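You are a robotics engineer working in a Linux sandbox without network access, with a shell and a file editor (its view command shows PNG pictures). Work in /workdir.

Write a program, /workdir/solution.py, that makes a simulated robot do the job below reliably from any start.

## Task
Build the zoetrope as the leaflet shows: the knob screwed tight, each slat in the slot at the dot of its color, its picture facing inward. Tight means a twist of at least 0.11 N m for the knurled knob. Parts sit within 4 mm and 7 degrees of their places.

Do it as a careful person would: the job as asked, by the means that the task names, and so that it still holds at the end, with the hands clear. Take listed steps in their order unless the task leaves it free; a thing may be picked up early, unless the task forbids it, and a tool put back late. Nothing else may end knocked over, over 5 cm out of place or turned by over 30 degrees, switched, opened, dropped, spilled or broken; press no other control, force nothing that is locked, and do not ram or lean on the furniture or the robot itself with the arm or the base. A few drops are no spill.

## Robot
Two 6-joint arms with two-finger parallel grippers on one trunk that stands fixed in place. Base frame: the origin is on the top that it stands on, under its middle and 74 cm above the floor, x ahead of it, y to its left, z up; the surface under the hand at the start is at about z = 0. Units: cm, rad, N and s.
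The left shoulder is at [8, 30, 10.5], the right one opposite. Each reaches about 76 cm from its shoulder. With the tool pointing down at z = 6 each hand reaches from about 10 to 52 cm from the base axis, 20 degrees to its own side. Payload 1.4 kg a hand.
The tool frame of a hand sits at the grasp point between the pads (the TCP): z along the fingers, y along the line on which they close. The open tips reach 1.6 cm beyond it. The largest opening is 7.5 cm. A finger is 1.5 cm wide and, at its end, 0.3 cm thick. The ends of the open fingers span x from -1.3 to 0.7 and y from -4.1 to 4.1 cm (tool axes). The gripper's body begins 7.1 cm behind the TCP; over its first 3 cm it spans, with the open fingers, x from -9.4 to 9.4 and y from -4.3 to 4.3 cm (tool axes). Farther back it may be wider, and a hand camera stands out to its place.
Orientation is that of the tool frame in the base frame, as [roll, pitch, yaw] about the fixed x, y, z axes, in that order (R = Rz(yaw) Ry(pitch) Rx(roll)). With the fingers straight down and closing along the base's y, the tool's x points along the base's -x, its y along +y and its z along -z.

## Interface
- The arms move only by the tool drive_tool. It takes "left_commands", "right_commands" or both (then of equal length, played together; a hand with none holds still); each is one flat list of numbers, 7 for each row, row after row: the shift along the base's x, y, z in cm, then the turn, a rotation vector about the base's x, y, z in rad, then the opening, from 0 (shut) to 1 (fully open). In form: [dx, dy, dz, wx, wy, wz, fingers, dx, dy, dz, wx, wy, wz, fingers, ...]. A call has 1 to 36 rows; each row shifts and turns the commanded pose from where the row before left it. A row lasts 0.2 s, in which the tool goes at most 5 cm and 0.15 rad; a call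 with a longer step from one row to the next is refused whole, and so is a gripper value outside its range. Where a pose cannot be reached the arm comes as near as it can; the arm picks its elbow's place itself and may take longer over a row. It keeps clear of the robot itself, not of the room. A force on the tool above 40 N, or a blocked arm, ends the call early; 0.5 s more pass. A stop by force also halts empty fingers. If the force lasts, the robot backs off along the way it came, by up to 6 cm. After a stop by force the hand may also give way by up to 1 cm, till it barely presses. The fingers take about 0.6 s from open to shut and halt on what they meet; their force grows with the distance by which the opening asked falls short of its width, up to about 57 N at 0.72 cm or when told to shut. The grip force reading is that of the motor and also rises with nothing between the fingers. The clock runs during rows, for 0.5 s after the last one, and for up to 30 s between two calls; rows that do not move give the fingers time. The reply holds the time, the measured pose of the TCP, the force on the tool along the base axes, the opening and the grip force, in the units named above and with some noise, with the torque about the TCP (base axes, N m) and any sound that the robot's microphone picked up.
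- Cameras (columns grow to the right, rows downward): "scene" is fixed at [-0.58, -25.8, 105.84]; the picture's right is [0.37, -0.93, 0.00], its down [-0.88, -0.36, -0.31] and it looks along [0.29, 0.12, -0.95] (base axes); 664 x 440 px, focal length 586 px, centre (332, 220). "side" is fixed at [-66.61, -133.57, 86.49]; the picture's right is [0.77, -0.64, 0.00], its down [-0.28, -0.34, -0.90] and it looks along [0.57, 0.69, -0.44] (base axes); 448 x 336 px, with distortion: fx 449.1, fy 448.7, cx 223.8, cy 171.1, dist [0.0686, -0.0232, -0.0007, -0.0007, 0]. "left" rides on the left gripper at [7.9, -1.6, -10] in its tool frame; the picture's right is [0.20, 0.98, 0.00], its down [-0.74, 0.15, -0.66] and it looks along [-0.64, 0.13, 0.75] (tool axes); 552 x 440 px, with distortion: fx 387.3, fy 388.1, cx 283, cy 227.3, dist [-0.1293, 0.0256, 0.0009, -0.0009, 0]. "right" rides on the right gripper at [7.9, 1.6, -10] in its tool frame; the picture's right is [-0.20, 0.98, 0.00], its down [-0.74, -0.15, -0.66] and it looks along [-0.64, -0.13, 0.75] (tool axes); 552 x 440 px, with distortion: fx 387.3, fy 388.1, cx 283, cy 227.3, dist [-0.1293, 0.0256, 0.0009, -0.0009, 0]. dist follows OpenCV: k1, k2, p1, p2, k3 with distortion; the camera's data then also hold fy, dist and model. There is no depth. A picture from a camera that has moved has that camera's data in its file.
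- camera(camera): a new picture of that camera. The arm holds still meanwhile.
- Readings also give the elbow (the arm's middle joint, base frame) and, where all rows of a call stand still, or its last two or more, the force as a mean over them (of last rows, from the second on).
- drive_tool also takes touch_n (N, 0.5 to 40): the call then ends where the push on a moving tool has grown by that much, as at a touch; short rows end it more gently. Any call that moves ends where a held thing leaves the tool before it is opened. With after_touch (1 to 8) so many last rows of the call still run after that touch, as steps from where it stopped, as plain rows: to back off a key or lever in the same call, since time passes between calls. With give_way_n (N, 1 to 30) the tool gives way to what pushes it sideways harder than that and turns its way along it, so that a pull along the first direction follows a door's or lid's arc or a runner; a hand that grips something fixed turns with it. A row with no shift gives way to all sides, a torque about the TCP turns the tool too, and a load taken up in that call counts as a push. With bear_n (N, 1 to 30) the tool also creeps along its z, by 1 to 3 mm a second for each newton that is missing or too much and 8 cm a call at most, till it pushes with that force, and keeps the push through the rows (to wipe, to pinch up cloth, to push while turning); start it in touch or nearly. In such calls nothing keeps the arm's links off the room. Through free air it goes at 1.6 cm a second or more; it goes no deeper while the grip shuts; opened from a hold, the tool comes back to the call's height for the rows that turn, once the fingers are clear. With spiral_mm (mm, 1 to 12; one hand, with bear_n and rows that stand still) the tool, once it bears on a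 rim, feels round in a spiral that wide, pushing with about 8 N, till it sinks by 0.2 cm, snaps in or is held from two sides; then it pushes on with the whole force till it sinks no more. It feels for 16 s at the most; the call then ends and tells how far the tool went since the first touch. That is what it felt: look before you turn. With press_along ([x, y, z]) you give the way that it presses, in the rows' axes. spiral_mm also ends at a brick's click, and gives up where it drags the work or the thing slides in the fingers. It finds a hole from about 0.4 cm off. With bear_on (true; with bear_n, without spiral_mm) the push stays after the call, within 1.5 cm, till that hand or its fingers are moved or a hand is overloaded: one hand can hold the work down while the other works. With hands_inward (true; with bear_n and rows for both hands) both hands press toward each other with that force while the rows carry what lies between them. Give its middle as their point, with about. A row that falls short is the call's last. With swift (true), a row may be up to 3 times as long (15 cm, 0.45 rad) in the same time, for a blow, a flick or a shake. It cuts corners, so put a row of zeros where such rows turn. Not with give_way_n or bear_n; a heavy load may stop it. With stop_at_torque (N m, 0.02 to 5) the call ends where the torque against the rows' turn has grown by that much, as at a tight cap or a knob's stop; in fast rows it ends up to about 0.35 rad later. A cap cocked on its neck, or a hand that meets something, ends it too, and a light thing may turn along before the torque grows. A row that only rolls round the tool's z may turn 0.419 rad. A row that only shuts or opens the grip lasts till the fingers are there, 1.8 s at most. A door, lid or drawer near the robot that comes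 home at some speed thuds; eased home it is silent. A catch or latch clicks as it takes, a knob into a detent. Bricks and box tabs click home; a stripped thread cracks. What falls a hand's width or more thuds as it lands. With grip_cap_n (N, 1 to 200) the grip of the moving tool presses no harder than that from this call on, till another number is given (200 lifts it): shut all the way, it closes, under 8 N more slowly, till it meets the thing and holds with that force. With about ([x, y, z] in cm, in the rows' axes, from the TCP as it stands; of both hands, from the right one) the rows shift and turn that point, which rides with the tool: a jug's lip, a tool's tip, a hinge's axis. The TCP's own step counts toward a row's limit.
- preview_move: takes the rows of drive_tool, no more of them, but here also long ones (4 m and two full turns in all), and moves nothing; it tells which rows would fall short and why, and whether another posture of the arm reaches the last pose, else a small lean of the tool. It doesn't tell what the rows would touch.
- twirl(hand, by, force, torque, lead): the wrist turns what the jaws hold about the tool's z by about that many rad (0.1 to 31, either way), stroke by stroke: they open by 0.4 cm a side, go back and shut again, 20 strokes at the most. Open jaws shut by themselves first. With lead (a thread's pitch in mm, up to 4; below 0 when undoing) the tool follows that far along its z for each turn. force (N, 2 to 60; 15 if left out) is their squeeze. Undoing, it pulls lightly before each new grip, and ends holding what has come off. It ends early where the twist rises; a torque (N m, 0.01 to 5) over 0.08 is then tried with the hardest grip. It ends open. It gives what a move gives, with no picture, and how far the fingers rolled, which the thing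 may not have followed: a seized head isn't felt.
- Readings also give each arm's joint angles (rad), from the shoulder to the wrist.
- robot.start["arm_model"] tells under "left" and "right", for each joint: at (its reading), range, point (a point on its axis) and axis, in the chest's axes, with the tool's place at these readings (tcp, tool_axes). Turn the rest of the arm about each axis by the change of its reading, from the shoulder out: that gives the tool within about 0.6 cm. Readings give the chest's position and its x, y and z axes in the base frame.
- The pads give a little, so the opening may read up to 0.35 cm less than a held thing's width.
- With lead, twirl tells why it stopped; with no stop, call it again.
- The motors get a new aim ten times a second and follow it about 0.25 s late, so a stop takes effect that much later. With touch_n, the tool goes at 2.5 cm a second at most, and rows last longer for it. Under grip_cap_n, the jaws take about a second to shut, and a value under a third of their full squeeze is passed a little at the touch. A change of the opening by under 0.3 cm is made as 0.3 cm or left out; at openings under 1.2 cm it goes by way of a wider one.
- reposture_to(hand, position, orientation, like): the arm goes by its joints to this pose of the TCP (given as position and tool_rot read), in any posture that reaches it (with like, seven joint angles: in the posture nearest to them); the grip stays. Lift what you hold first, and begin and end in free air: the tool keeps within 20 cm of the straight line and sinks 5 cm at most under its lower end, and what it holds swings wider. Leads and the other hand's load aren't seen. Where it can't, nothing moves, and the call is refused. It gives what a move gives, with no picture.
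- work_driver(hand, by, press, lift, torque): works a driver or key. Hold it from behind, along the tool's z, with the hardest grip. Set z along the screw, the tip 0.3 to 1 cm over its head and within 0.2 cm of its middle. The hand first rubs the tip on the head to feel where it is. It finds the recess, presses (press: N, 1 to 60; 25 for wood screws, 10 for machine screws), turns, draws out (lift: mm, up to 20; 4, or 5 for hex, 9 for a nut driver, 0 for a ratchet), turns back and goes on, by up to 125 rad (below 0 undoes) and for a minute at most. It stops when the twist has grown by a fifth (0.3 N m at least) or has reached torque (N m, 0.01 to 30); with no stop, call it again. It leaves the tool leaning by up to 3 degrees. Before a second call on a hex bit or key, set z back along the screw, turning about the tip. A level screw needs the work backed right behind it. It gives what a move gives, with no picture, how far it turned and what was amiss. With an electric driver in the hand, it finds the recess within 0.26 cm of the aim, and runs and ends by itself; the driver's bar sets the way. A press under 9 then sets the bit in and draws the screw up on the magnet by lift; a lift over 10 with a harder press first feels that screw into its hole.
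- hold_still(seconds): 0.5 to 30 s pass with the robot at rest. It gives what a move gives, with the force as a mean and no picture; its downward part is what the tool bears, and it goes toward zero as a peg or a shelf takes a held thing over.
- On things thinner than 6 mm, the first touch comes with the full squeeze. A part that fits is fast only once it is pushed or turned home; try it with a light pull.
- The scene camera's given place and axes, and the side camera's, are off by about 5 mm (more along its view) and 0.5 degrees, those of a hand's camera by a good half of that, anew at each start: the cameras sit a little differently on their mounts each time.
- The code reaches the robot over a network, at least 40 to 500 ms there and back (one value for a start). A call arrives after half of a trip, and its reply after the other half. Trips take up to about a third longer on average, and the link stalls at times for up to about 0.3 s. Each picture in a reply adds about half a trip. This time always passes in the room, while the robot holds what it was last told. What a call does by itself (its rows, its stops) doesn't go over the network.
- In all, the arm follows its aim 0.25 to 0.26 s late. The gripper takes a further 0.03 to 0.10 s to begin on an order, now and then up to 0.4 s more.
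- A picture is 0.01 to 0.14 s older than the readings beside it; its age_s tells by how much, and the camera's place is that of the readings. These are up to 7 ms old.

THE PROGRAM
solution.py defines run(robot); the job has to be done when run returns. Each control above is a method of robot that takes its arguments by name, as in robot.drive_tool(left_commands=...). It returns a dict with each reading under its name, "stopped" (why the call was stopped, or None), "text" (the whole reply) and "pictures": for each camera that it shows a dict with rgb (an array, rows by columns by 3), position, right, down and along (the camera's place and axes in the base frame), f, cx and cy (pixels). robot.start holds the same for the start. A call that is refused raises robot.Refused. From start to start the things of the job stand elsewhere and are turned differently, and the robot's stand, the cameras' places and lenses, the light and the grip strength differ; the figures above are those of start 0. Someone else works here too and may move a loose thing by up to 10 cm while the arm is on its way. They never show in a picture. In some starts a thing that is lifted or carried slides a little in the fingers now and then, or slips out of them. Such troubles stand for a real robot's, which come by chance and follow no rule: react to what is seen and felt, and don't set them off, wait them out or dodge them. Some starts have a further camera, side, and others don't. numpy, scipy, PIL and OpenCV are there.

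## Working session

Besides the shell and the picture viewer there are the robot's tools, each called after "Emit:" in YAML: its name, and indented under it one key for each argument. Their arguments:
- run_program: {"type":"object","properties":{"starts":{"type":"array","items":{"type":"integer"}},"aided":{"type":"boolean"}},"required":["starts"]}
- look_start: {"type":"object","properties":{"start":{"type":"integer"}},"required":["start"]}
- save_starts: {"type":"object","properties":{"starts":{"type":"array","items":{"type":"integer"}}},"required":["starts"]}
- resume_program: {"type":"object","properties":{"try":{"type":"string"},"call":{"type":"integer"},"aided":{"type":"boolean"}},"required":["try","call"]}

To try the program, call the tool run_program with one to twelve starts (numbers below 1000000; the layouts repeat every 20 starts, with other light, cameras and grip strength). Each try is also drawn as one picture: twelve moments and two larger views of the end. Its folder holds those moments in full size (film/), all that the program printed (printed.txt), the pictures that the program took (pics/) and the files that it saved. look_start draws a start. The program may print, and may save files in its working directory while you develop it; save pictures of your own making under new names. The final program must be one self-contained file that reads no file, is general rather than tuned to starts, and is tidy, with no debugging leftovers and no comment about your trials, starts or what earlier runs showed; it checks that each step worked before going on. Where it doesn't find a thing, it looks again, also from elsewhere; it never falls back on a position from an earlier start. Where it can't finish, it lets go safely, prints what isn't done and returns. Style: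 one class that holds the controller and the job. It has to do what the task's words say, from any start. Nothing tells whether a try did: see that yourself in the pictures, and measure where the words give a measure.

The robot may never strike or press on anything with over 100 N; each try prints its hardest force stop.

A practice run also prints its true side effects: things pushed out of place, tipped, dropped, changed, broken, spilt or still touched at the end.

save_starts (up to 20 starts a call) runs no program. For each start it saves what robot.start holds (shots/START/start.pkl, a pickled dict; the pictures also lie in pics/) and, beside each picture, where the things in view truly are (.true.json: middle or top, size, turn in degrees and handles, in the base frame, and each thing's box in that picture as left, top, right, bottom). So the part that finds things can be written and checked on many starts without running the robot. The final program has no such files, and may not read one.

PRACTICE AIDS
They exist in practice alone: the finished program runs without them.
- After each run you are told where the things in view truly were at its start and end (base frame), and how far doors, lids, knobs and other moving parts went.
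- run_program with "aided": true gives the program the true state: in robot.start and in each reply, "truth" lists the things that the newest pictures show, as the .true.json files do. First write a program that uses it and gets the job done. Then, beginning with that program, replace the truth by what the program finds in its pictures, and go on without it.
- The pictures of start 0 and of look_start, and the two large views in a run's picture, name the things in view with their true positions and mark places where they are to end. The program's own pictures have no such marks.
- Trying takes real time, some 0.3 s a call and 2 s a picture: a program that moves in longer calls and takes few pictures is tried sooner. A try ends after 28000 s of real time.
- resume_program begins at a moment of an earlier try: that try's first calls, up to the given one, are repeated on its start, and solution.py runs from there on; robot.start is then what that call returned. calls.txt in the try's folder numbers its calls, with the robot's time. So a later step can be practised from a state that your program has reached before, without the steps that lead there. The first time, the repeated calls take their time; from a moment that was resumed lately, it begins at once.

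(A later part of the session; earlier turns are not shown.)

Emit:
run_program:
  starts: [1,2,3,4,5,6]
  aided: true

```text
start 1: the program ran to its end; ended at 279 s after 167 calls; force stops 2, the hardest at 53 N; side effects: none; picture: runs/007_start1/film.png
truly, at the start (base frame, cm): zoetrope foot middle [41.3, -28.0, 4.6], turned 85.0 degrees; brass bearing middle [25.7, -44.9, 1.1], turned 88.0 degrees; slotted disc middle [39.1, -50.3, 1.9], turned -92.0 degrees; red slat middle [31.4, 9.5, 5.4], turned -90.0 degrees; orange slat middle [44.6, 16.5, 5.4], turned -90.0 degrees; yellow slat middle [24.8, 16.5, 5.4], turned -90.0 degrees; green slat middle [38.0, 9.5, 5.4], turned -90.0 degrees; teal slat middle [24.8, 2.5, 5.4], turned -90.0 degrees; blue slat middle [44.6, 2.5, 5.4], turned -90.0 degrees; purple slat middle [31.4, 2.5, 5.4], turned -90.0 degrees; pink slat middle [24.8, 9.5, 5.4], turned -90.0 degrees; brown slat middle [38.0, 16.5, 5.4], turned -90.0 degrees; white slat middle [31.4, 16.5, 5.4], turned -90.0 degrees; knurled knob middle [25.4, -54.9, 1.5], turned 88.0 degrees; red audio plug middle [39.1, 30.4, 1.1], turned 90.0 degrees; green audio plug middle [39.1, 26.0, 1.1], turned 90.0 degrees
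truly, at the end (base frame, cm): zoetrope foot middle [41.3, -28.0, 4.6], turned 85.0 degrees; brass bearing middle [25.9, -44.1, 1.1], turned 86.0 degrees; slotted disc middle [39.2, -49.4, 1.9], turned -91.0 degrees; red slat middle [31.3, 9.5, 5.4], turned -88.0 degrees; orange slat middle [43.9, 17.0, 5.4], turned -87.0 degrees; yellow slat middle [22.4, 9.4, 1.4], turned -178.0 degrees; green slat middle [37.5, 9.8, 5.4], turned -86.0 degrees; teal slat middle [19.5, -4.1, 0.8], turned 5.0 degrees; blue slat middle [44.3, 3.0, 5.4], turned -86.0 degrees; purple slat middle [31.1, 2.6, 5.4], turned -87.0 degrees; pink slat middle [27.7, 9.3, 5.1], turned -89.0 degrees; brown slat middle [36.8, 16.8, 5.4], turned -88.0 degrees; white slat middle [30.7, 16.6, 5.4], turned -89.0 degrees; knurled knob middle [25.4, -54.1, 1.5], turned 88.0 degrees; slat tray middle [34.3, 9.7, 0.9], turned -88.0 degrees; zoetrope tray middle [35.1, -49.9, 0.6], turned -92.0 degrees
est at 53 N']
149 l path t 250.0 p [27.15 -2.96 20.69] e [ 0.15  0.04 -0.31] o 0.0 ['stops so far: 2, the hardest at 53 N']
150 pic left
  ## teal slat carried t 250.0 rel [ 9.72 -6.64 17.8 ] tilt 90 yaw 5.0 c [19.5, -4.1, 0.8] o 0.0 38.6 None ['stops so far: 2, the hardest at 53 N']
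151 l path t 253.3 p [19.72 -3.65 11.31] e [ 0.22  0.05 -0.29] o 0.0 ['stops so far: 2, the hardest at 53 N']
  ## teal slat back t 253.3 rel [ 2.68 -0.29 10.17] tilt 90 yaw 5.0 c [19.5, -4.1, 0.8] o 0.0 38.4 None ['stops so far: 2, the hardest at 53 N']
  ## teal slat down t 255.0 rel [ 2.   -0.2   8.19] tilt 90 yaw 5.0 c [19.5, -4.1, 0.8] o 0.0 38.6 None ['stops so far: 2, the hardest at 53 N']
154 l path t 257.9 p [19.67 -3.55 13.6 ] e [ 0.17  0.15 -0.4 ] o 2.59 ['stops so far: 2, the hardest at 53 N']
155 pic scene
156 l path t 261.6 p [37.96 10.02 12.7 ] e [ 0.06  0.22 -0.3 ] o 2.59 ['stops so far: 2, the hardest at 53 N']
157 l path t 262.8 p [38.1  10.38  9.22] e [ 0.2   0.18 -0.18] o 2.59 ['stops so far: 2, the hardest at 53 N']
  ## green slat shut t 264.7 rel [ 0.58 -0.47  3.72] tilt 0 yaw -86.0 c [37.5, 9.8, 5.4] o 0.31 50.6 None ['stops so far: 2, the hardest at 53 N']
159 l path t 266.2 p [38.04 10.31 11.28] e [ 0.14  0.11 -0.32] o 0.31 ['stops so far: 2, the hardest at 53 N']
  ## green slat lift t 266.2 rel [ 0.54 -0.45  3.79] tilt 0 yaw -86.0 c [37.6, 9.7, 7.5] o 0.31 51.0 None ['stops so far: 2, the hardest at 53 N']
160 l path t 267.8 p [38.06 10.3  20.65] e [ 0.16  0.1  -0.35] o 0.31 ['stops so far: 2, the hardest at 53 N']
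  ## green slat up t 267.8 rel [ 0.47 -0.52  3.68] tilt 5 yaw -86.0 c [37.8, 9.5, 17.0] o 0.31 51.2 None ['stops so far: 2, the hardest at 53 N']
161 l path t 270.1 p [27.02 -2.81 20.76] e [ 0.02  0.19 -0.24] o 0.31 ['stops so far: 2, the hardest at 53 N']
162 pic left
  ## green slat carried t 270.1 rel [ 0.55 -0.8   3.77] tilt 2 yaw -46.0 c [26.8, -3.8, 17.0] o 0.31 51.0 None ['stops so far: 2, the hardest at 53 N']
163 l path t 273.4 p [37.99 10.44 11.24] e [ 0.09  0.24 -0.36] o 0.31 ['stops so far: 2, the hardest at 53 N']
  ## green slat back t 273.4 rel [ 0.5  -0.5   3.76] tilt 0 yaw -85.0 c [37.5, 9.8, 7.5] o 0.31 51.0 None ['stops so far: 2, the hardest at 53 N']
  ## green slat down t 275.1 rel [ 0.5  -0.46  3.69] tilt 0 yaw -86.0 c [37.5, 9.8, 5.5] o 0.31 51.0 None ['stops so far: 2, the hardest at 53 N']
166 l path t 278.1 p [38.05 10.37 13.78] e [ 0.15  0.17 -0.22] o 2.62 ['stops so far: 2, the hardest at 53 N']
167 pic scene

start 2: the program ran to its end; ended at 265 s after 167 calls; force stops 0; side effects: none; picture: runs/007_start2/film.png
truly, at the start (base frame, cm): zoetrope foot middle [35.3, -14.6, 4.6], turned 22.0 degrees; brass bearing middle [25.0, -43.6, 1.1], turned 94.0 degrees; slotted disc middle [38.8, -47.7, 1.9], turned -86.0 degrees; red slat middle [31.4, 9.6, 5.4], turned -94.0 degrees; orange slat middle [45.0, 15.7, 5.4], turned -94.0 degrees; yellow slat middle [25.3, 17.0, 5.4], turned -94.0 degrees; green slat middle [38.0, 9.2, 5.4], turned -94.0 degrees; teal slat middle [24.3, 3.1, 5.4], turned -94.0 degrees; blue slat middle [44.1, 1.7, 5.4], turned -94.0 degrees; purple slat middle [30.9, 2.6, 5.4], turned -94.0 degrees; pink slat middle [24.8, 10.1, 5.4], turned -94.0 degrees; brown slat middle [38.5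, 16.1, 5.4], turned -94.0 degrees; white slat middle [31.9, 16.6, 5.4], turned -94.0 degrees; knurled knob middle [25.6, -53.6, 1.5], turned 94.0 degrees; red audio plug middle [39.1, 30.4, 1.1], turned 90.0 degrees; green audio plug middle [39.1, 26.0, 1.1], turned 90.0 degrees
truly, at the end (base frame, cm): zoetrope foot middle [35.3, -14.6, 4.6], turned 22.0 degrees; brass bearing middle [24.9, -43.6, 1.1], turned 94.0 degrees; slotted disc middle [38.9, -47.6, 1.9], turned -86.0 degrees; red slat middle [28.6, 9.4, 5.4], turned -89.0 degrees; orange slat middle [41.6, 16.7, 5.4], turned -89.0 degrees; yellow slat middle [21.9, 16.4, 5.4], turned -89.0 degrees; green slat middle [35.2, 9.6, 5.4], turned -89.0 degrees; teal slat middle [22.9, 2.3, 5.4], turned -89.0 degrees; blue slat middle [42.7, 2.7, 5.4], turned -89.0 degrees; purple slat middle [28.7, 2.4, 5.4], turned -89.0 degrees; pink slat middle [22.0, 9.3, 5.4], turned -89.0 degrees; brown slat middle [35.0, 16.6, 5.4], turned -89.0 degrees; white slat middle [28.4, 16.5, 5.4], turned -89.0 degrees; knurled knob middle [25.6, -53.3, 1.5], turned 94.0 degrees; slat tray middle [32.4, 9.5, 0.9], turned -89.0 degrees; zoetrope tray middle [34.8, -47.9, 0.6], turned -86.0 degrees
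 yaw -88.0 c [22.8, 2.4, 5.4] o 0.32 54.9 None []
147 l path t 235.4 p [23.09  2.95 11.37] e [ 0.29  0.15 -0.23] o 0.32 []
  ## teal slat lift t 235.4 rel [ 0.61 -0.29  3.76] tilt 1 yaw -88.0 c [22.8, 2.4, 7.6] o 0.32 54.8 None []
148 l path t 236.9 p [23.13  3.02 20.77] e [ 0.33  0.22 -0.23] o 0.32 []
  ## teal slat up t 236.9 rel [ 0.33 -0.43  3.75] tilt 1 yaw -88.0 c [22.7, 2.2, 17.1] o 0.32 54.7 None []
149 l path t 239.0 p [27.29 -2.92 20.92] e [ 0.29  0.08 -0.08] o 0.32 []
150 pic left
  ## teal slat carried t 239.0 rel [ 0.49 -0.17  3.86] tilt 1 yaw -49.0 c [27.6, -3.6, 17.1] o 0.32 55.4 None []
151 l path t 242.1 p [23.03  2.95 11.56] e [ 0.23  0.15 -0.04] o 0.32 []
  ## teal slat back t 242.1 rel [ 0.52 -0.45  3.78] tilt 1 yaw -88.0 c [22.6, 2.3, 7.8] o 0.32 55.2 None []
  ## teal slat down t 243.8 rel [ 0.52 -0.34  3.73] tilt 1 yaw -88.0 c [22.8, 2.3, 5.7] o 0.32 55.4 None []
154 l path t 246.6 p [23.16  3.08 13.73] e [ 0.36  0.28 -0.27] o 2.59 []
155 pic scene
156 l path t 249.3 p [35.8   9.54 12.95] e [ 0.2   0.04 -0.05] o 2.59 []
157 l path t 250.3 p [35.75  9.96  9.25] e [ 0.15  0.06 -0.15] o 2.59 []
  ## green slat shut t 252.0 rel [ 0.8  -0.32  3.79] tilt 1 yaw -88.0 c [35.6, 9.5, 5.4] o 0.32 54.7 None []
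159 l path t 253.5 p [35.86 10.05 11.36] e [ 0.26  0.15 -0.24] o 0.32 []
  ## green slat lift t 253.5 rel [ 0.82 -0.36  3.79] tilt 1 yaw -88.0 c [35.5, 9.7, 7.5] o 0.32 54.5 None []
160 l path t 255.0 p [35.89 10.   20.78] e [ 0.29  0.1  -0.22] o 0.32 []
  ## green slat up t 255.0 rel [ 0.71 -0.44  3.85] tilt 2 yaw -88.0 c [35.6, 9.4, 16.9] o 0.32 55.3 None []
161 l path t 257.3 p [27.06 -2.91 20.9 ] e [ 0.06  0.09 -0.1 ] o 0.32 []
162 pic left
  ## green slat carried t 257.3 rel [ 1.13 -0.23  4.05] tilt 2 yaw -49.0 c [27.0, -3.2, 16.7] o 0.32 55.5 None []
163 l path t 260.5 p [35.8  10.19 11.5 ] e [ 0.2   0.29 -0.1 ] o 0.32 []
  ## green slat back t 260.5 rel [ 0.72 -0.39  3.87] tilt 2 yaw -88.0 c [35.4, 9.7, 7.6] o 0.32 55.0 None []
  ## green slat down t 262.1 rel [ 0.83 -0.3   3.78] tilt 2 yaw -88.0 c [35.4, 9.8, 6.7] o 0.32 55.1 stopped in row 5 (left hand): the force on the tool changed by as much as was asked; the commanded pose now lies on the row's line, as far along as the tool got ["stopped in row 5 (left hand): the force on the tool changed by as much as was asked; the commanded pose now lies on the row's line, as far along as the tool got"]
166 l path t 264.9 p [35.7   9.78 13.83] e [ 0.1  -0.12 -0.17] o 2.59 []
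167 pic scene

start 3: the program ran to its end; ended at 272 s after 167 calls; force stops 0; side effects: none; picture: runs/007_start3/film.png
truly, at the start (base frame, cm): zoetrope foot middle [33.1, -17.5, 4.6], turned 143.0 degrees; brass bearing middle [25.4, -39.0, 1.1], turned 95.0 degrees; slotted disc middle [39.3, -42.7, 1.9], turned -85.0 degrees; red slat middle [32.1, 9.9, 5.4], turned -88.0 degrees; orange slat middle [45.0, 17.4, 5.4], turned -88.0 degrees; yellow slat middle [25.3, 16.6, 5.4], turned -88.0 degrees; green slat middle [38.7, 10.2, 5.4], turned -88.0 degrees; teal slat middle [25.8, 2.6, 5.4], turned -88.0 degrees; blue slat middle [45.6, 3.4, 5.4], turned -88.0 degrees; purple slat middle [32.4, 2.9, 5.4], turned -88.0 degrees; pink slat middle [25.5, 9.6, 5.4], turned -88.0 degrees; brown slat middle [38.4, 17.2, 5.4], turned -88.0 degrees; white slat middle [31.9, 16.9, 5.4], turned -88.0 degrees; knurled knob middle [26.3, -48.9, 1.5], turned 95.0 degrees; red audio plug middle [39.1, 30.4, 1.1], turned 90.0 degrees; green audio plug middle [39.1, 26.0, 1.1], turned 90.0 degrees
truly, at the end (base frame, cm): zoetrope foot middle [33.1, -17.5, 4.6], turned 143.0 degrees; brass bearing middle [25.4, -38.9, 1.1], turned 96.0 degrees; slotted disc middle [39.3, -42.6, 1.9], turned -85.0 degrees; red slat middle [31.5, 9.8, 5.4], turned -88.0 degrees; orange slat middle [44.8, 17.4, 5.4], turned -88.0 degrees; yellow slat middle [25.4, 16.6, 5.4], turned -88.0 degrees; green slat middle [38.6, 10.2, 5.4], turned -89.0 degrees; teal slat middle [25.7, 2.7, 5.4], turned -89.0 degrees; blue slat middle [45.7, 3.5, 5.4], turned -88.0 degrees; purple slat middle [32.3, 2.9, 5.4], turned -89.0 degrees; pink slat middle [25.3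, 9.6, 5.4], turned -89.0 degrees; brown slat middle [37.8, 17.2, 5.4], turned -88.0 degrees; white slat middle [32.0, 16.8, 5.4], turned -88.0 degrees; knurled knob middle [26.4, -48.6, 1.5], turned 100.0 degrees; slat tray middle [35.3, 10.0, 0.9], turned -88.0 degrees; zoetrope tray middle [35.3, -43.1, 0.6], turned -85.0 degrees
 [45.5, 3.5, 5.4] o 0.31 51.8 None []
142 l path t 233.4 p [45.74  3.66 14.1 ] e [ 0.04 -0.14  0.1 ] o 2.61 []
143 pic scene
144 l path t 236.6 p [25.93  2.68 13.05] e [0.03 0.08 0.05] o 2.61 []
145 l path t 237.7 p [25.78  2.94  9.61] e [-0.12 -0.06  0.21] o 2.61 []
  ## teal slat shut t 239.4 rel [ 1.   -0.32  4.12] tilt 1 yaw -89.0 c [25.6, 2.6, 5.4] o 0.31 51.5 None []
147 l path t 240.9 p [25.96  2.88 11.61] e [ 0.06 -0.12  0.01] o 0.31 []
  ## teal slat lift t 240.9 rel [ 1.06 -0.26  4.08] tilt 1 yaw -89.0 c [25.7, 2.6, 7.4] o 0.31 52.1 None []
148 l path t 242.4 p [25.77  3.19 21.07] e [-0.13  0.19  0.07] o 0.31 []
  ## teal slat up t 242.4 rel [ 0.94 -0.38  4.08] tilt 1 yaw -89.0 c [25.4, 2.8, 16.9] o 0.31 52.2 None []
149 l path t 244.5 p [27.04 -3.02 21.3 ] e [ 0.04 -0.02  0.3 ] o 0.31 []
150 pic left
  ## teal slat carried t 244.5 rel [ 1.06 -0.06  4.18] tilt 2 yaw -49.0 c [27.2, -3.3, 17.0] o 0.31 51.8 None []
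151 l path t 247.8 p [26.25  2.99 11.67] e [ 0.35 -0.01  0.07] o 0.31 []
  ## teal slat back t 247.8 rel [ 0.97 -0.48  4.17] tilt 1 yaw -89.0 c [25.8, 2.6, 7.4] o 0.31 52.2 None []
  ## teal slat down t 249.5 rel [ 1.01 -0.26  4.06] tilt 1 yaw -89.0 c [25.7, 2.7, 5.4] o 0.31 51.9 None []
154 l path t 252.7 p [26.03  3.01 14.14] e [0.13 0.01 0.14] o 2.61 []
155 pic scene
156 l path t 255.6 p [38.98 10.37 13.04] e [0.18 0.17 0.04] o 2.61 []
157 l path t 256.7 p [39.05 10.78  9.36] e [ 0.25  0.18 -0.04] o 2.61 []
  ## green slat shut t 258.4 rel [ 0.79 -0.31  3.97] tilt 1 yaw -89.0 c [38.6, 10.2, 5.4] o 0.31 52.3 None []
159 l path t 259.9 p [38.96 10.62 11.64] e [0.16 0.02 0.04] o 0.31 []
  ## green slat lift t 259.9 rel [ 0.77 -0.25  4.  ] tilt 1 yaw -89.0 c [38.7, 10.1, 7.6] o 0.31 51.8 None []
160 l path t 261.5 p [38.91 10.63 20.99] e [ 0.11  0.03 -0.01] o 0.31 []
  ## green slat up t 261.5 rel [ 0.76 -0.37  3.97] tilt 5 yaw -89.0 c [38.9, 9.9, 17.0] o 0.31 52.0 None []
161 l path t 263.9 p [27.09 -2.96 21.14] e [0.09 0.04 0.14] o 0.31 []
162 pic left
  ## green slat carried t 263.9 rel [ 1.02 -0.27  4.13] tilt 2 yaw -49.0 c [27.1, -3.4, 16.9] o 0.31 51.1 None []
163 l path t 267.4 p [38.81 10.59 11.56] e [ 0.01 -0.01 -0.04] o 0.31 []
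  ## green slat back t 267.4 rel [ 0.78 -0.31  3.91] tilt 1 yaw -89.0 c [38.5, 10.1, 7.6] o 0.31 52.1 None []
  ## green slat down t 269.1 rel [ 0.73 -0.27  4.01] tilt 1 yaw -89.0 c [38.6, 10.2, 5.4] o 0.31 52.1 None []
166 l path t 272.0 p [39.03 10.5  14.43] e [ 0.23 -0.1   0.43] o 2.61 []
167 pic scene

start 4: the program ran to its end; ended at 265 s after 167 calls; force stops 0; side effects: none; picture: runs/007_start4/film.png
truly, at the start (base frame, cm): zoetrope foot middle [23.9, -9.3, 4.6], turned 8.0 degrees; brass bearing middle [20.0, -35.6, 1.1], turned 79.0 degrees; slotted disc middle [32.2, -43.2, 1.9], turned -101.0 degrees; red slat middle [25.1, 15.3, 5.4], turned -90.0 degrees; orange slat middle [38.3, 22.3, 5.4], turned -90.0 degrees; yellow slat middle [18.5, 22.3, 5.4], turned -90.0 degrees; green slat middle [31.7, 15.3, 5.4], turned -90.0 degrees; teal slat middle [18.5, 8.3, 5.4], turned -90.0 degrees; blue slat middle [38.3, 8.3, 5.4], turned -90.0 degrees; purple slat middle [25.1, 8.3, 5.4], turned -90.0 degrees; pink slat middle [18.5, 15.3, 5.4], turned -90.0 degrees; brown slat middle [31.7, 22.3, 5.4], turned -90.0 degrees; white slat middle [25.1, 22.3, 5.4], turned -90.0 degrees; knurled knob middle [18.0, -45.4, 1.5], turned 79.0 degrees; green audio plug middle [39.1, 33.4, 1.1], turned 90.0 degrees; green audio plug middle [34.1, 31.0, 1.1], turned 90.0 degrees
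truly, at the end (base frame, cm): zoetrope foot middle [23.9, -9.3, 4.6], turned 8.0 degrees; brass bearing middle [20.0, -35.6, 1.1], turned 79.0 degrees; slotted disc middle [32.5, -43.2, 1.9], turned -109.0 degrees; red slat middle [24.9, 15.2, 5.4], turned -88.0 degrees; orange slat middle [38.3, 22.4, 5.4], turned -90.0 degrees; yellow slat middle [18.3, 22.2, 5.4], turned -89.0 degrees; green slat middle [31.5, 15.3, 5.4], turned -88.0 degrees; teal slat middle [18.4, 8.2, 5.4], turned -88.0 degrees; blue slat middle [38.2, 8.4, 5.4], turned -88.0 degrees; purple slat middle [25.0, 8.3, 5.4], turned -88.0 degrees; pink slat middle [17.8, 15.2, 5.4], turned -90.0 degrees; brown slat middle [34.7, 22.3, 5.0], turned -90.0 degrees; white slat middle [25.1, 22.2, 5.4], turned -90.0 degrees; knurled knob middle [18.0, -45.1, 1.5], turned 77.0 degrees; slat tray middle [28.2, 15.3, 0.9], turned -90.0 degrees; zoetrope tray middle [28.3, -42.4, 0.6], turned -101.0 degrees
 0.93 -0.15  3.94] tilt 2 yaw -88.0 c [18.3, 8.2, 5.4] o 0.3 57.8 None []
147 l path t 234.9 p [18.55  8.53 11.45] e [-0.05 -0.07 -0.15] o 0.3 []
  ## teal slat lift t 234.9 rel [ 0.93 -0.1   3.96] tilt 2 yaw -88.0 c [18.4, 8.2, 7.4] o 0.3 57.8 None []
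148 l path t 236.4 p [18.67  8.55 20.92] e [ 0.07 -0.05 -0.08] o 0.3 []
  ## teal slat up t 236.4 rel [ 0.81 -0.12  3.96] tilt 2 yaw -88.0 c [18.5, 8.1, 16.9] o 0.3 57.7 None []
149 l path t 238.5 p [26.88 -3.   20.98] e [-0.12  0.   -0.02] o 0.3 []
150 pic left
  ## teal slat carried t 238.5 rel [0.63 0.15 4.19] tilt 1 yaw -48.0 c [27.4, -3.5, 16.8] o 0.3 58.0 None []
151 l path t 241.7 p [18.57  8.63 11.56] e [-0.03  0.03 -0.04] o 0.32 []
  ## teal slat back t 241.7 rel [ 1.15 -0.11  4.32] tilt 2 yaw -87.0 c [18.4, 8.4, 7.1] o 0.32 58.0 None []
  ## teal slat down t 243.6 rel [ 1.16 -0.08  4.35] tilt 2 yaw -88.0 c [18.4, 8.2, 5.4] o 0.32 58.0 stopped in row 5 (left hand): the force on the tool changed by as much as was asked; the commanded pose now lies on the row's line, as far along as the tool got ["stopped in row 5 (left hand): the force on the tool changed by as much as was asked; the commanded pose now lies on the row's line, as far along as the tool got"]
154 l path t 246.4 p [18.55  8.65 13.91] e [-0.05  0.05 -0.09] o 2.6 []
155 pic scene
156 l path t 249.1 p [31.86 15.43 12.89] e [ 0.06  0.13 -0.11] o 2.6 []
157 l path t 250.2 p [31.88 15.86  9.35] e [ 0.08  0.16 -0.05] o 2.6 []
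  ## green slat shut t 251.8 rel [ 0.66 -0.38  3.93] tilt 2 yaw -87.0 c [31.5, 15.3, 5.4] o 0.3 58.1 None []
159 l path t 253.3 p [31.9  15.83 11.44] e [ 0.1   0.13 -0.16] o 0.3 []
  ## green slat lift t 253.3 rel [ 0.69 -0.3   3.92] tilt 2 yaw -87.0 c [31.6, 15.3, 7.5] o 0.3 58.6 None []
160 l path t 254.8 p [31.87 15.72 20.82] e [ 0.07  0.02 -0.18] o 0.3 []
  ## green slat up t 254.8 rel [ 0.59 -0.35  3.93] tilt 2 yaw -87.0 c [31.7, 15.0, 16.9] o 0.3 58.1 None []
161 l path t 257.1 p [26.99 -2.86 20.95] e [-0.01  0.14 -0.05] o 0.3 []
162 pic left
  ## green slat carried t 257.1 rel [0.81 0.16 4.52] tilt 1 yaw -48.0 c [27.5, -3.2, 16.4] o 0.3 57.7 None []
163 l path t 260.4 p [31.91 15.72 11.6 ] e [0.11 0.02 0.  ] o 0.3 []
  ## green slat back t 260.4 rel [ 0.74 -0.33  4.06] tilt 2 yaw -87.0 c [31.6, 15.2, 7.5] o 0.3 58.4 None []
  ## green slat down t 262.1 rel [ 0.77 -0.32  4.05] tilt 2 yaw -88.0 c [31.5, 15.3, 5.4] o 0.3 57.9 None []
166 l path t 264.9 p [31.84 15.76 13.79] e [ 0.04  0.06 -0.21] o 2.6 []
167 pic scene

start 5: the program ran to its end; ended at 260 s after 167 calls; force stops 0; side effects: none; picture: runs/007_start5/film.png
truly, at the start (base frame, cm): zoetrope foot middle [29.1, -18.7, 4.6], turned -124.0 degrees; brass bearing middle [26.0, -42.5, 1.1], turned 84.0 degrees; slotted disc middle [38.9, -48.9, 1.9], turned -96.0 degrees; red slat middle [28.3, 9.9, 5.4], turned -88.0 degrees; orange slat middle [41.4, 17.3, 5.4], turned -88.0 degrees; yellow slat middle [21.6, 16.7, 5.4], turned -88.0 degrees; green slat middle [34.9, 10.1, 5.4], turned -88.0 degrees; teal slat middle [21.9, 2.7, 5.4], turned -88.0 degrees; blue slat middle [41.7, 3.3, 5.4], turned -88.0 degrees; purple slat middle [28.5, 2.9, 5.4], turned -88.0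 degrees; pink slat middle [21.8, 9.7, 5.4], turned -88.0 degrees; brown slat middle [34.8, 17.1, 5.4], turned -88.0 degrees; white slat middle [28.2, 16.9, 5.4], turned -88.0 degrees; knurled knob middle [24.9, -52.4, 1.5], turned 84.0 degrees; red audio plug middle [39.1, 30.4, 1.1], turned 90.0 degrees; green audio plug middle [39.1, 26.0, 1.1], turned 90.0 degrees
truly, at the end (base frame, cm): zoetrope foot middle [29.1, -18.7, 4.6], turned -124.0 degrees; brass bearing middle [25.8, -42.5, 1.1], turned 81.0 degrees; slotted disc middle [38.9, -48.5, 1.9], turned -96.0 degrees; red slat middle [28.4, 9.9, 5.4], turned -89.0 degrees; orange slat middle [41.0, 17.3, 5.4], turned -89.0 degrees; yellow slat middle [21.6, 16.7, 5.4], turned -89.0 degrees; green slat middle [35.0, 10.1, 5.4], turned -89.0 degrees; teal slat middle [21.7, 2.7, 5.4], turned -89.0 degrees; blue slat middle [41.7, 3.3, 5.4], turned -89.0 degrees; purple slat middle [28.5, 3.0, 5.4], turned -89.0 degrees; pink slat middle [21.8, 9.8, 5.4], turned -89.0 degrees; brown slat middle [34.3, 17.1, 5.4], turned -88.0 degrees; white slat middle [28.2, 16.9, 5.4], turned -89.0 degrees; knurled knob middle [24.7, -52.1, 1.5], turned 81.0 degrees; slat tray middle [31.3, 10.0, 0.9], turned -89.0 degrees; zoetrope tray middle [34.9, -48.5, 0.6], turned -96.0 degrees
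1.4, 3.3, 5.4] o 0.32 51.0 None []
142 l path t 223.0 p [41.68  3.71 14.  ] e [-0.02  0.11  0.  ] o 2.61 []
143 pic scene
144 l path t 226.1 p [21.89  2.85 13.15] e [-0.11  0.15  0.15] o 2.61 []
145 l path t 227.1 p [21.94  3.22  9.55] e [-0.06  0.12  0.15] o 2.61 []
  ## teal slat shut t 228.8 rel [ 0.75 -0.51  4.05] tilt 1 yaw -88.0 c [21.5, 2.7, 5.4] o 0.32 51.0 None []
147 l path t 230.2 p [22.06  3.23 11.7 ] e [0.06 0.13 0.1 ] o 0.32 []
  ## teal slat lift t 230.2 rel [ 0.74 -0.57  4.07] tilt 1 yaw -88.0 c [21.5, 2.7, 7.6] o 0.32 51.1 None []
148 l path t 231.7 p [22.02  3.23 21.07] e [0.02 0.13 0.07] o 0.32 []
  ## teal slat up t 231.7 rel [ 0.64 -0.53  4.07] tilt 1 yaw -88.0 c [21.5, 2.6, 17.0] o 0.32 51.7 None []
149 l path t 233.7 p [26.86 -3.07 20.97] e [-0.14 -0.07 -0.03] o 0.32 []
150 pic left
  ## teal slat carried t 233.7 rel [ 0.91 -0.51  4.09] tilt 1 yaw -49.0 c [26.7, -3.7, 16.8] o 0.32 50.8 None []
151 l path t 236.8 p [22.1   3.19 11.61] e [0.1  0.09 0.01] o 0.32 []
  ## teal slat back t 236.8 rel [ 0.78 -0.62  4.06] tilt 1 yaw -88.0 c [21.5, 2.7, 7.5] o 0.32 50.8 None []
  ## teal slat down t 238.5 rel [ 0.82 -0.54  4.03] tilt 1 yaw -88.0 c [21.6, 2.7, 5.4] o 0.32 50.8 None []
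154 l path t 241.2 p [22.03  3.22 13.89] e [ 0.03  0.12 -0.11] o 2.61 []
155 pic scene
156 l path t 243.9 p [34.86 10.16 13.09] e [-0.14  0.06  0.09] o 2.61 []
157 l path t 244.9 p [34.95 10.66  9.5 ] e [-0.05  0.16  0.1 ] o 2.61 []
  ## green slat shut t 246.6 rel [ 0.7  -0.46  4.07] tilt 1 yaw -89.0 c [34.5, 10.1, 5.4] o 0.32 51.7 None []
159 l path t 248.1 p [35.03 10.66 11.55] e [ 0.03  0.16 -0.05] o 0.32 []
  ## green slat lift t 248.1 rel [ 0.63 -0.43  4.16] tilt 1 yaw -88.0 c [34.6, 10.0, 7.4] o 0.32 50.6 None []
160 l path t 249.5 p [35.03 10.63 20.89] e [ 0.03  0.13 -0.11] o 0.32 []
  ## green slat up t 249.5 rel [ 0.67 -0.4   4.09] tilt 2 yaw -89.0 c [34.8, 9.9, 16.8] o 0.32 50.9 None []
161 l path t 251.8 p [27.05 -2.98 21.  ] e [0.05 0.02 0.  ] o 0.32 []
162 pic left
  ## green slat carried t 251.8 rel [ 1.01 -0.5   4.3 ] tilt 1 yaw -49.0 c [26.9, -3.6, 16.6] o 0.32 50.8 None []
163 l path t 254.9 p [34.92 10.55 11.52] e [-0.08  0.05 -0.08] o 0.32 []
  ## green slat back t 254.9 rel [ 0.72 -0.41  4.09] tilt 1 yaw -88.0 c [34.5, 10.0, 7.4] o 0.32 51.2 None []
  ## green slat down t 256.5 rel [ 0.63 -0.35  4.06] tilt 1 yaw -88.0 c [34.6, 10.0, 5.4] o 0.32 51.3 None []
166 l path t 259.2 p [34.95 10.54 13.93] e [-0.05  0.04 -0.07] o 2.61 []
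167 pic scene

start 6: the program ran to its end; ended at 280 s after 167 calls; force stops 0; side effects: none; picture: runs/007_start6/film.png
truly, at the start (base frame, cm): zoetrope foot middle [31.0, -15.4, 4.6], turned 78.0 degrees; brass bearing middle [19.0, -34.6, 1.1], turned 93.0 degrees; slotted disc middle [32.8, -38.9, 1.9], turned -87.0 degrees; red slat middle [26.4, 19.5, 5.4], turned -90.0 degrees; orange slat middle [39.6, 26.5, 5.4], turned -90.0 degrees; yellow slat middle [19.8, 26.5, 5.4], turned -90.0 degrees; green slat middle [33.0, 19.5, 5.4], turned -90.0 degrees; teal slat middle [19.8, 12.5, 5.4], turned -90.0 degrees; blue slat middle [39.6, 12.5, 5.4], turned -90.0 degrees; purple slat middle [26.4, 12.5, 5.4], turned -90.0 degrees; pink slat middle [19.8, 19.5, 5.4], turned -90.0 degrees; brown slat middle [33.0, 26.5, 5.4], turned -90.0 degrees; white slat middle [26.4, 26.5, 5.4], turned -90.0 degrees; knurled knob middle [19.5, -44.6, 1.5], turned 93.0 degrees; green audio plug middle [34.1, 36.0, 1.1], turned 90.0 degrees; green audio plug middle [39.1, 38.4, 1.1], turned 90.0 degrees
truly, at the end (base frame, cm): zoetrope foot middle [31.0, -15.4, 4.6], turned 78.0 degrees; brass bearing middle [19.0, -34.6, 1.1], turned 93.0 degrees; slotted disc middle [32.7, -39.0, 1.9], turned -87.0 degrees; red slat middle [25.9, 19.5, 5.4], turned -90.0 degrees; orange slat middle [39.2, 26.5, 5.4], turned -90.0 degrees; yellow slat middle [19.7, 26.4, 5.4], turned -90.0 degrees; green slat middle [32.7, 19.6, 5.4], turned -89.0 degrees; teal slat middle [19.6, 12.5, 5.4], turned -90.0 degrees; blue slat middle [39.5, 12.5, 5.4], turned -90.0 degrees; purple slat middle [26.3, 12.6, 5.4], turned -90.0 degrees; pink slat middle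 [19.7, 19.5, 5.4], turned -90.0 degrees; brown slat middle [29.6, 21.7, 0.6], turned -9.0 degrees; white slat middle [26.0, 26.5, 5.4], turned -90.0 degrees; knurled knob middle [19.6, -48.2, 1.5], turned 119.0 degrees; slat tray middle [29.5, 19.5, 0.9], turned -90.0 degrees; zoetrope tray middle [28.8, -39.1, 0.6], turned -87.0 degrees
, 12.6, 5.7] o 0.31 55.0 None []
142 l path t 239.6 p [39.79 12.84 13.83] e [ 0.19 -0.06 -0.17] o 2.6 []
143 pic scene
144 l path t 243.0 p [19.88 12.49 12.85] e [-0.02 -0.01 -0.15] o 2.6 []
145 l path t 244.1 p [20.03 12.88  9.27] e [ 0.13 -0.02 -0.13] o 2.6 []
  ## teal slat shut t 245.8 rel [ 0.78 -0.32  3.77] tilt 2 yaw -90.0 c [19.6, 12.5, 5.4] o 0.31 55.1 None []
147 l path t 247.4 p [20.06 12.77 11.43] e [ 0.16 -0.13 -0.17] o 0.31 []
  ## teal slat lift t 247.4 rel [ 0.75 -0.25  3.79] tilt 1 yaw -89.0 c [19.8, 12.3, 7.6] o 0.31 55.5 None []
148 l path t 248.9 p [19.97 12.8  20.94] e [ 0.07 -0.1  -0.06] o 0.31 []
  ## teal slat up t 248.9 rel [ 0.73 -0.36  3.8 ] tilt 1 yaw -89.0 c [19.6, 12.3, 17.1] o 0.31 55.5 None []
149 l path t 251.2 p [27.24 -2.85 20.96] e [ 0.24  0.15 -0.04] o 0.31 []
150 pic left
  ## teal slat carried t 251.2 rel [0.84 0.13 3.89] tilt 1 yaw -50.0 c [27.6, -3.1, 17.0] o 0.31 55.1 None []
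151 l path t 254.4 p [20.01 12.88 11.55] e [ 0.11 -0.02 -0.05] o 0.31 []
  ## teal slat back t 254.4 rel [ 0.81 -0.22  3.78] tilt 1 yaw -89.0 c [19.8, 12.5, 7.7] o 0.31 54.9 None []
  ## teal slat down t 256.1 rel [ 0.86 -0.25  3.72] tilt 1 yaw -89.0 c [19.6, 12.6, 5.6] o 0.31 55.6 None []
154 l path t 259.1 p [19.94 12.98 14.1 ] e [0.04 0.08 0.1 ] o 2.6 []
155 pic scene
156 l path t 261.9 p [33.13 19.48 12.97] e [ 0.03 -0.02 -0.03] o 2.6 []
157 l path t 263.1 p [33.1  19.97  9.6 ] e [0.   0.07 0.2 ] o 2.6 []
  ## green slat shut t 264.8 rel [ 0.93 -0.23  4.12] tilt 1 yaw -90.0 c [32.8, 19.5, 5.4] o 0.31 54.7 None []
159 l path t 266.4 p [33.12 19.97 11.36] e [ 0.02  0.07 -0.24] o 0.31 []
  ## green slat lift t 266.4 rel [ 0.98 -0.22  4.16] tilt 1 yaw -90.0 c [32.9, 19.6, 7.1] o 0.31 54.3 None []
160 l path t 267.9 p [33.21 19.99 20.84] e [ 0.11  0.09 -0.16] o 0.31 []
  ## green slat up t 267.9 rel [ 0.96 -0.32  4.15] tilt 3 yaw -90.0 c [33.2, 19.5, 16.6] o 0.31 54.6 None []
161 l path t 270.6 p [27.09 -2.92 20.88] e [ 0.09  0.08 -0.12] o 0.31 []
162 pic left
  ## green slat carried t 270.6 rel [ 1.36 -0.01  4.37] tilt 2 yaw -50.0 c [27.1, -3.0, 16.3] o 0.31 55.1 None []
163 l path t 274.5 p [33.16 20.11 11.46] e [ 0.06  0.21 -0.14] o 0.31 []
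  ## green slat back t 274.5 rel [ 0.92 -0.27  4.18] tilt 1 yaw -89.0 c [32.9, 19.7, 7.2] o 0.31 54.8 None []
  ## green slat down t 276.2 rel [ 0.99 -0.22  4.07] tilt 1 yaw -89.0 c [32.8, 19.6, 5.4] o 0.31 55.1 None []
166 l path t 279.5 p [33.18 19.84 13.95] e [ 0.08 -0.06 -0.05] o 2.6 []
167 pic scene
```

```bash
cd /workdir && for s in 1 2 3 4 5 6; do echo "=== $s"; grep -E "MOVED" runs/007_start$s/printed.txt | cut -c1-110 | head -14; grep '##' runs/007_start$s/printed.txt | python3 -c "
import sys,re,numpy as np
prev=None
for l in sys.stdin:
    m=re.match(r'\s*## (.*) (shut|lift|up|carried|back|down) t (\S+) rel \[(.*?)\] tilt (\S+) yaw (\S+) c (\[.*?\]) o (\S+) (\S+) (.*)',l)
    n,tag=m[1],m[2]; r=np.array(m[4].split(),float)
    if tag=='shut': r0=r; bad=0
    d=r-r0
    if (np.linalg.norm(d)>.65 or (tag in('lift','back') and np.linalg.norm(d)>.3) or (m[10][:4]!='None' and tag!='down')) and bad<2: bad+=1; print('  ',n,tag,m[3],d.round(1),'tilt',m[5],'yaw',m[6],m[7],'o',m[8],m[10][:150])
"; done
```

```text
=== 1
  MOVED green audio plug [39.1 26.   1.1] [44.1 28.4  1.1] 90.0 90 t 124.0
  MOVED green audio plug [44.1 28.4  1.1] [39.1 26.   1.1] 90.0 90 t 144.0
  MOVED teal slat [24.8  2.5  5.4] [19.5 -4.1  0.8] 5.0 90 t 198.4
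   brass bearing carried 18.0 [ 0.3 -1.  -0.1] tilt 1 yaw 107.0 [26.0, -22.4, 12.9] o 2.47 None []
   slotted disc carried 42.4 [ 0.1 -1.  -0.1] tilt 2 yaw -72.0 [26.2, -22.4, 13.0] o 3.31 None []
   knurled knob carried 66.8 [ 0.2 -1.2 -0.3] tilt 1 yaw 108.0 [25.9, -22.4, 13.6] o 2.5 None []
   yellow slat lift 186.7 [0.1 0.2 0.6] tilt 6 yaw -88.0 [24.4, 16.3, 5.4] o 0.29 None ['stops so far: 2, the hardest at 53 N']
   yellow slat up 188.2 [2.8 0.2 9.4] tilt 6 yaw -88.0 [24.4, 16.3, 5.4] o 0.29 None ['stops so far: 2, the hardest at 53 N']
   teal slat lift 246.3 [0.7 0.  2. ] tilt 90 yaw 5.0 [19.5, -4.1, 0.8] o 0.0 None ['stops so far: 2, the hardest at 53 N']
   teal slat up 247.8 [ 3.5 -0.1 11.1] tilt 90 yaw 5.0 [19.5, -4.1, 0.8] o 0.0 None ['stops so far: 2, the hardest at 53 N']
=== 2
  MOVED orange slat [45.  15.7  5.4] [44.9 16.3  5.4] -91.0 6 t 97.5
  MOVED blue slat [44.1  1.7  5.4] [44.5  2.3  5.4] -91.0 6 t 97.5
  MOVED orange slat [44.9 16.3  5.4] [43.8 16.4  5.4] -91.0 6 t 115.0
  MOVED yellow slat [25.3 17.   5.4] [24.  16.7  5.4] -91.0 6 t 115.0
  MOVED blue slat [44.5  2.3  5.4] [43.8  2.3  5.4] -91.0 1 t 115.0
  MOVED pink slat [24.8 10.1  5.4] [24.3  9.7  5.4] -91.0 0 t 115.0
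  MOVED brown slat [38.5 16.1  5.4] [37.3 16.5  5.4] -91.0 3 t 115.0
  MOVED green audio plug [39.1 26.   1.1] [44.1 28.4  1.1] 90.0 90 t 117.8
  MOVED red slat [31.3  9.5  5.4] [30.1  9.4  5.4] -90.0 6 t 135.0
  MOVED teal slat [24.3  3.1  5.4] [23.5  2.4  5.4] -90.0 6 t 135.0
  MOVED purple slat [30.9  2.6  5.4] [30.1  2.4  5.4] -90.0 6 t 135.0
  MOVED white slat [31.4 16.6  5.4] [30.1 16.5  5.4] -90.0 6 t 135.0
  MOVED green audio plug [44.1 28.4  1.1] [39.1 26.   1.1] 90.0 90 t 137.1
  MOVED yellow slat [24.  16.7  5.4] [23.4 16.4  5.4] -90.0 6 t 153.7
=== 3
  MOVED green audio plug [39.1 26.   1.1] [44.1 28.4  1.1] 90.0 90 t 118.8
  MOVED green audio plug [44.1 28.4  1.1] [39.1 26.   1.1] 90.0 90 t 136.8
   red slat carried 108.2 [0.5 0.  0.7] tilt 2 yaw -49.0 [26.8, -3.1, 16.1] o 0.3 None []
   red slat back 111.5 [ 0.1 -0.1  0.6] tilt 1 yaw -89.0 [31.6, 10.0, 6.9] o 0.3 None []
=== 4
  MOVED green audio plug [34.1 31.   1.1] [39.1 33.4  1.1] 90.0 90 t 115.5
  MOVED white slat [25.3 21.5  5.6] [25.1 22.3  5.4] -90.0 6 t 133.4
  MOVED green audio plug [39.1 33.4  1.1] [34.1 31.   1.1] 90.0 90 t 135.6
   brass bearing lift 13.8 [ 0.  -0.   2.9] tilt 0 yaw 79.0 [20.0, -35.6, 1.1] o 0.0 None []
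   brass bearing up 14.9 [ 0.1 -0.1  8.4] tilt 0 yaw 79.0 [20.0, -35.6, 1.1] o 0.0 None []
   white slat carried 86.1 [0.2 0.7 0.4] tilt 1 yaw -48.0 [27.4, -3.1, 16.5] o 0.3 None []
   red slat carried 104.6 [-0.   0.6  0.4] tilt 1 yaw -48.0 [27.7, -3.3, 16.8] o 0.3 None []
   orange slat carried 124.4 [0.6 0.6 0.8] tilt 2 yaw -48.0 [27.3, -2.9, 16.0] o 0.32 None []
   orange slat back 128.6 [ 0.2 -0.1  0.4] tilt 2 yaw -87.0 [38.0, 22.4, 7.2] o 0.32 None []
   brown slat carried 144.2 [0.4 0.5 0.6] tilt 1 yaw -48.0 [27.2, -3.0, 16.3] o 0.3 None []
   brown slat back 148.1 [ 0.3 -0.1  0.8] tilt 3 yaw -87.0 [31.2, 22.4, 6.8] o 0.3 None []
   pink slat carried 163.4 [-0.2  0.5  0.5] tilt 1 yaw -48.0 [27.8, -3.4, 16.6] o 0.3 None []
   yellow slat lift 177.6 [ 0.7 -0.   2. ] tilt 6 yaw -90.0 [18.6, 22.2, 5.4] o 0.3 None []
   yellow slat up 179.1 [ 5.1 -3.3 10. ] tilt 6 yaw -90.0 [18.6, 22.2, 5.4] o 0.3 None []
   blue slat back 222.6 [0.1 0.  0.3] tilt 2 yaw -88.0 [38.0, 8.4, 7.1] o 0.32 None []
   teal slat back 241.7 [0.2 0.  0.4] tilt 2 yaw -87.0 [18.4, 8.4, 7.1] o 0.32 None []
   green slat carried 257.1 [0.2 0.5 0.6] tilt 1 yaw -48.0 [27.5, -3.2, 16.4] o 0.3 None []
=== 5
=== 6
  MOVED green audio plug [39.1 38.4  1.1] [34.1 36.   1.1] 90.0 90 t 140.2
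   brass bearing lift 14.2 [-0.   0.   2.8] tilt 0 yaw 93.0 [19.0, -34.6, 1.1] o 0.0 None []
   brass bearing up 15.4 [0.  0.2 6.5] tilt 0 yaw 93.0 [19.0, -34.6, 1.1] o 0.0 None []
   knurled knob up 58.3 [-0.2 -0.9 11.7] tilt 0 yaw 118.0 [19.7, -45.7, 1.5] o 0.0 stopped in row 3 (right hand): the held thing left the tool; the commanded pose is now the measured one ['stopped in row 3 (right hand): the held thin
   knurled knob carried 60.6 [ 13.7 -20.2  11.9] tilt 0 yaw 118.0 [19.7, -45.7, 1.5] o 0.0 None []
   white slat carried 87.7 [0.6 0.3 0.2] tilt 2 yaw -50.0 [26.9, -3.0, 16.8] o 0.31 None []
   orange slat carried 128.6 [0.7 0.2 0.1] tilt 2 yaw -50.0 [26.6, -2.7, 16.4] o 0.31 None []
   orange slat back 133.1 [0.1 0.  0.3] tilt 1 yaw -90.0 [39.4, 26.4, 7.3] o 0.31 None []
   brown slat carried 149.8 [0.7 0.2 0.2] tilt 2 yaw -50.0 [26.6, -2.9, 16.9] o 0.31 None []
   yellow slat carried 191.2 [0.6 0.4 0.1] tilt 2 yaw -50.0 [27.2, -2.7, 16.8] o 0.31 None []
```

```bash
cd /workdir && grep -E "## (brass|knurled)" runs/007_start4/printed.txt | cut -c1-200|head -4;  grep -E "## (brass|knurled)" runs/007_start6/printed.txt | cut -c1-200; grep -B6 -A12 -E "## yellow slat shut" runs/007_start1/printed.txt | cut -c1-330;  grep -B3 -A9 -E "## yellow slat shut" runs/007_start4/printed.txt | cut -c1-230; grep -E "## brown" runs/007_start6/printed.txt | cut -c1-200
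```

```text
  ## brass bearing shut t 12.5 rel [-0.01  0.06  4.32] tilt 0 yaw 79.0 c [20.0, -35.6, 1.1] o 0.0 41.0 None []
  ## brass bearing lift t 13.8 rel [0.02 0.01 7.22] tilt 0 yaw 79.0 c [20.0, -35.6, 1.1] o 0.0 40.9 None []
  ## brass bearing up t 14.9 rel [ 0.08 -0.07 12.77] tilt 0 yaw 79.0 c [20.0, -35.6, 1.1] o 0.0 41.6 None []
  ## brass bearing carried t 16.5 rel [ 10.32 -10.85  12.82] tilt 0 yaw 79.0 c [20.0, -35.6, 1.1] o 0.0 41.6 None []
  ## brass bearing shut t 12.9 rel [-0.04 -0.11  6.01] tilt 0 yaw 93.0 c [19.0, -34.6, 1.1] o 0.0 41.9 None []
  ## brass bearing lift t 14.2 rel [-0.07 -0.1   8.86] tilt 0 yaw 93.0 c [19.0, -34.6, 1.1] o 0.0 41.7 None []
  ## brass bearing up t 15.4 rel [-0.02  0.05 12.54] tilt 0 yaw 93.0 c [19.0, -34.6, 1.1] o 0.0 42.2 None []
  ## brass bearing carried t 17.1 rel [10.71 -9.23 12.76] tilt 0 yaw 93.0 c [19.0, -34.6, 1.1] o 0.0 42.0 None []
  ## brass bearing back t 19.2 rel [ 0.37  0.45 12.52] tilt 0 yaw 93.0 c [19.0, -34.6, 1.1] o 0.0 42.2 None []
  ## brass bearing down t 22.9 rel [-0.17  0.15  5.88] tilt 0 yaw 93.0 c [19.0, -34.6, 1.1] o 0.0 42.3 None ["right hand out of reach, approached as far as the arm can: row 6 (row 6: the arm would mee
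  ## knurled knob shut t 55.6 rel [ 0.09 -0.21  0.66] tilt 0 yaw 93.0 c [19.5, -44.7, 1.5] o 2.49 54.9 None []
  ## knurled knob lift t 56.9 rel [-0.   -0.21  0.71] tilt 0 yaw 93.0 c [19.6, -44.7, 4.5] o 2.49 55.3 None []
  ## knurled knob up t 58.3 rel [-0.13 -1.07 12.35] tilt 0 yaw 118.0 c [19.7, -45.7, 1.5] o 0.0 41.3 stopped in row 3 (right hand): the held thing left the tool; the commanded pose is now the measured
  ## knurled knob carried t 60.6 rel [ 13.81 -20.38  12.58] tilt 0 yaw 118.0 c [19.7, -45.7, 1.5] o 0.0 42.2 None []
  ## knurled knob back t 63.5 rel [-0.35 -1.11 12.63] tilt 0 yaw 118.0 c [19.7, -45.7, 1.5] o 0.0 41.5 None []
  ## knurled knob down t 68.6 rel [-0.42 -1.21  2.59] tilt 0 yaw 118.0 c [19.7, -45.7, 1.5] o 0.0 41.2 stopped in row 8 (right hand): the force on the tool changed by as much as was asked; the command
  ## pink slat back t 175.9 rel [ 1.86 -0.66  5.21] tilt 2 yaw -86.0 c [23.8, 9.7, 6.7] o 0.29 50.4 None ['stops so far: 1, the hardest at 42 N']
  ## pink slat down t 177.2 rel [ 1.83 -0.88  4.79] tilt 3 yaw -85.0 c [23.9, 9.6, 6.7] o 0.31 50.8 None ['stops so far: 1, the hardest at 42 N']
106 l path t 180.1 p [24.5   9.66 13.76] e [-0.1  -0.04 -0.24] o 2.62 ['stops so far: 1, the hardest at 42 N']
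107 pic scene
108 l path t 182.4 p [24.28 16.28 12.89] e [-0.12 -0.02 -0.11] o 2.62 ['stops so far: 1, the hardest at 42 N']
109 l path t 183.8 p [25.19 16.38 11.07] e [ 0.79 -0.32  1.67] o 2.62 ['stops so far: 2, the hardest at 53 N', 'stopped in row 2 (left hand): the force on the tool passed its limit at 53 N (the readings are from after the stop); the commanded pose is now the measured one']
  ## yellow slat shut t 185.5 rel [ 1.83 -0.35  5.34] tilt 6 yaw -88.0 c [24.4, 16.3, 5.4] o 0.29 50.8 None ['stops so far: 2, the hardest at 53 N']
111 l path t 186.7 p [24.53 16.39 11.7 ] e [ 0.13 -0.31  0.1 ] o 0.29 ['stops so far: 2, the hardest at 53 N']
  ## yellow slat lift t 186.7 rel [ 1.97 -0.16  5.98] tilt 6 yaw -88.0 c [24.4, 16.3, 5.4] o 0.29 51.6 None ['stops so far: 2, the hardest at 53 N']
112 l path t 188.2 p [24.3  16.69 20.87] e [-0.1  -0.01 -0.13] o 0.29 ['stops so far: 2, the hardest at 53 N']
  ## yellow slat up t 188.2 rel [ 4.67 -0.11 14.75] tilt 6 yaw -88.0 c [24.4, 16.3, 5.4] o 0.29 50.9 None ['stops so far: 2, the hardest at 53 N']
113 l path t 190.6 p [26.91 -2.97 21.  ] e [-0.09  0.03  0.  ] o 0.29 ['stops so far: 2, the hardest at 53 N']
114 pic left
  ## yellow slat carried t 190.6 rel [ 1.91 -0.79  5.38] tilt 1 yaw -46.0 c [26.2, -3.4, 15.3] o 0.29 50.8 None ['stops so far: 2, the hardest at 53 N']
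115 l path t 194.0 p [24.42 16.38 12.14] e [ 0.02 -0.32  0.54] o 0.29 ['stops so far: 2, the hardest at 53 N']
  ## yellow slat back t 194.0 rel [ 2.01 -0.55  5.16] tilt 3 yaw -86.0 c [23.9, 16.6, 6.6] o 0.29 50.8 None ['stops so far: 2, the hardest at 53 N']
  ## yellow slat down t 195.7 rel [ 2.18 -0.67  5.07] tilt 4 yaw -85.0 c [23.8, 16.4, 6.6] o 0.29 51.0 stopped in row 3 (left hand): the force on the tool changed by as much as was asked; the commanded pose now lies on the row's line, as far along as the tool got ['stops so far: 2, the hardest at 53 N', "stopped in row 3 (left h
118 l path t 198.4 p [24.46 16.73 13.69] e [ 0.06  0.03 -0.31] o 2.59 ['stops so far: 2, the hardest at 53 N']
119 pic scene
107 pic scene
108 l path t 173.4 p [18.59 22.18 12.99] e [-0.01 -0.02 -0.01] o 2.6 []
109 l path t 174.4 p [18.57 22.55  9.48] e [-0.03 -0.05  0.08] o 2.6 []
  ## yellow slat shut t 176.1 rel [0.92 0.02 3.99] tilt 6 yaw -90.0 c [18.6, 22.2, 5.4] o 0.3 58.6 None []
111 l path t 177.6 p [18.61 22.49 11.56] e [ 0.01 -0.11 -0.04] o 0.3 []
  ## yellow slat lift t 177.6 rel [ 1.63 -0.    5.95] tilt 6 yaw -90.0 c [18.6, 22.2, 5.4] o 0.3 57.9 None []
112 l path t 179.1 p [18.67 22.6  21.01] e [0.07 0.   0.01] o 0.3 []
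  ## yellow slat up t 179.1 rel [ 6.01 -3.27 14.04] tilt 6 yaw -90.0 c [18.6, 22.2, 5.4] o 0.3 57.9 None []
113 l path t 182.0 p [26.99 -3.03 21.03] e [-0.01 -0.03  0.03] o 0.3 []
114 pic left
  ## yellow slat carried t 182.0 rel [1.03 0.37 4.32] tilt 1 yaw -48.0 c [27.5, -3.1, 16.6] o 0.3 57.9 None []
115 l path t 186.0 p [18.59 22.49 11.65] e [-0.01 -0.11  0.05] o 0.3 []
  ## yellow slat back t 186.0 rel [ 0.99 -0.37  3.94] tilt 2 yaw -88.0 c [18.2, 22.2, 7.6] o 0.3 57.9 None []
  ## brown slat shut t 143.4 rel [ 1.   -0.17  3.72] tilt 1 yaw -90.0 c [32.7, 26.5, 5.4] o 0.31 55.0 None []
  ## brown slat lift t 144.9 rel [ 1.07 -0.13  3.7 ] tilt 1 yaw -90.0 c [32.8, 26.6, 7.6] o 0.31 54.3 None []
  ## brown slat up t 146.5 rel [ 1.04 -0.25  3.76] tilt 8 yaw -90.0 c [33.3, 26.7, 16.9] o 0.31 54.8 None []
  ## brown slat carried t 149.8 rel [1.68 0.07 3.93] tilt 2 yaw -50.0 c [26.6, -2.9, 16.9] o 0.31 55.1 None []
  ## brown slat back t 154.3 rel [ 1.13 -0.15  3.66] tilt 1 yaw -90.0 c [32.8, 26.8, 7.6] o 0.31 55.2 None []
  ## brown slat down t 155.9 rel [ 1.07 -0.21  3.69] tilt 1 yaw -90.0 c [32.6, 26.8, 6.7] o 0.31 55.3 stopped in row 5 (left hand): the force on the tool changed by as much as was asked; the commanded
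```

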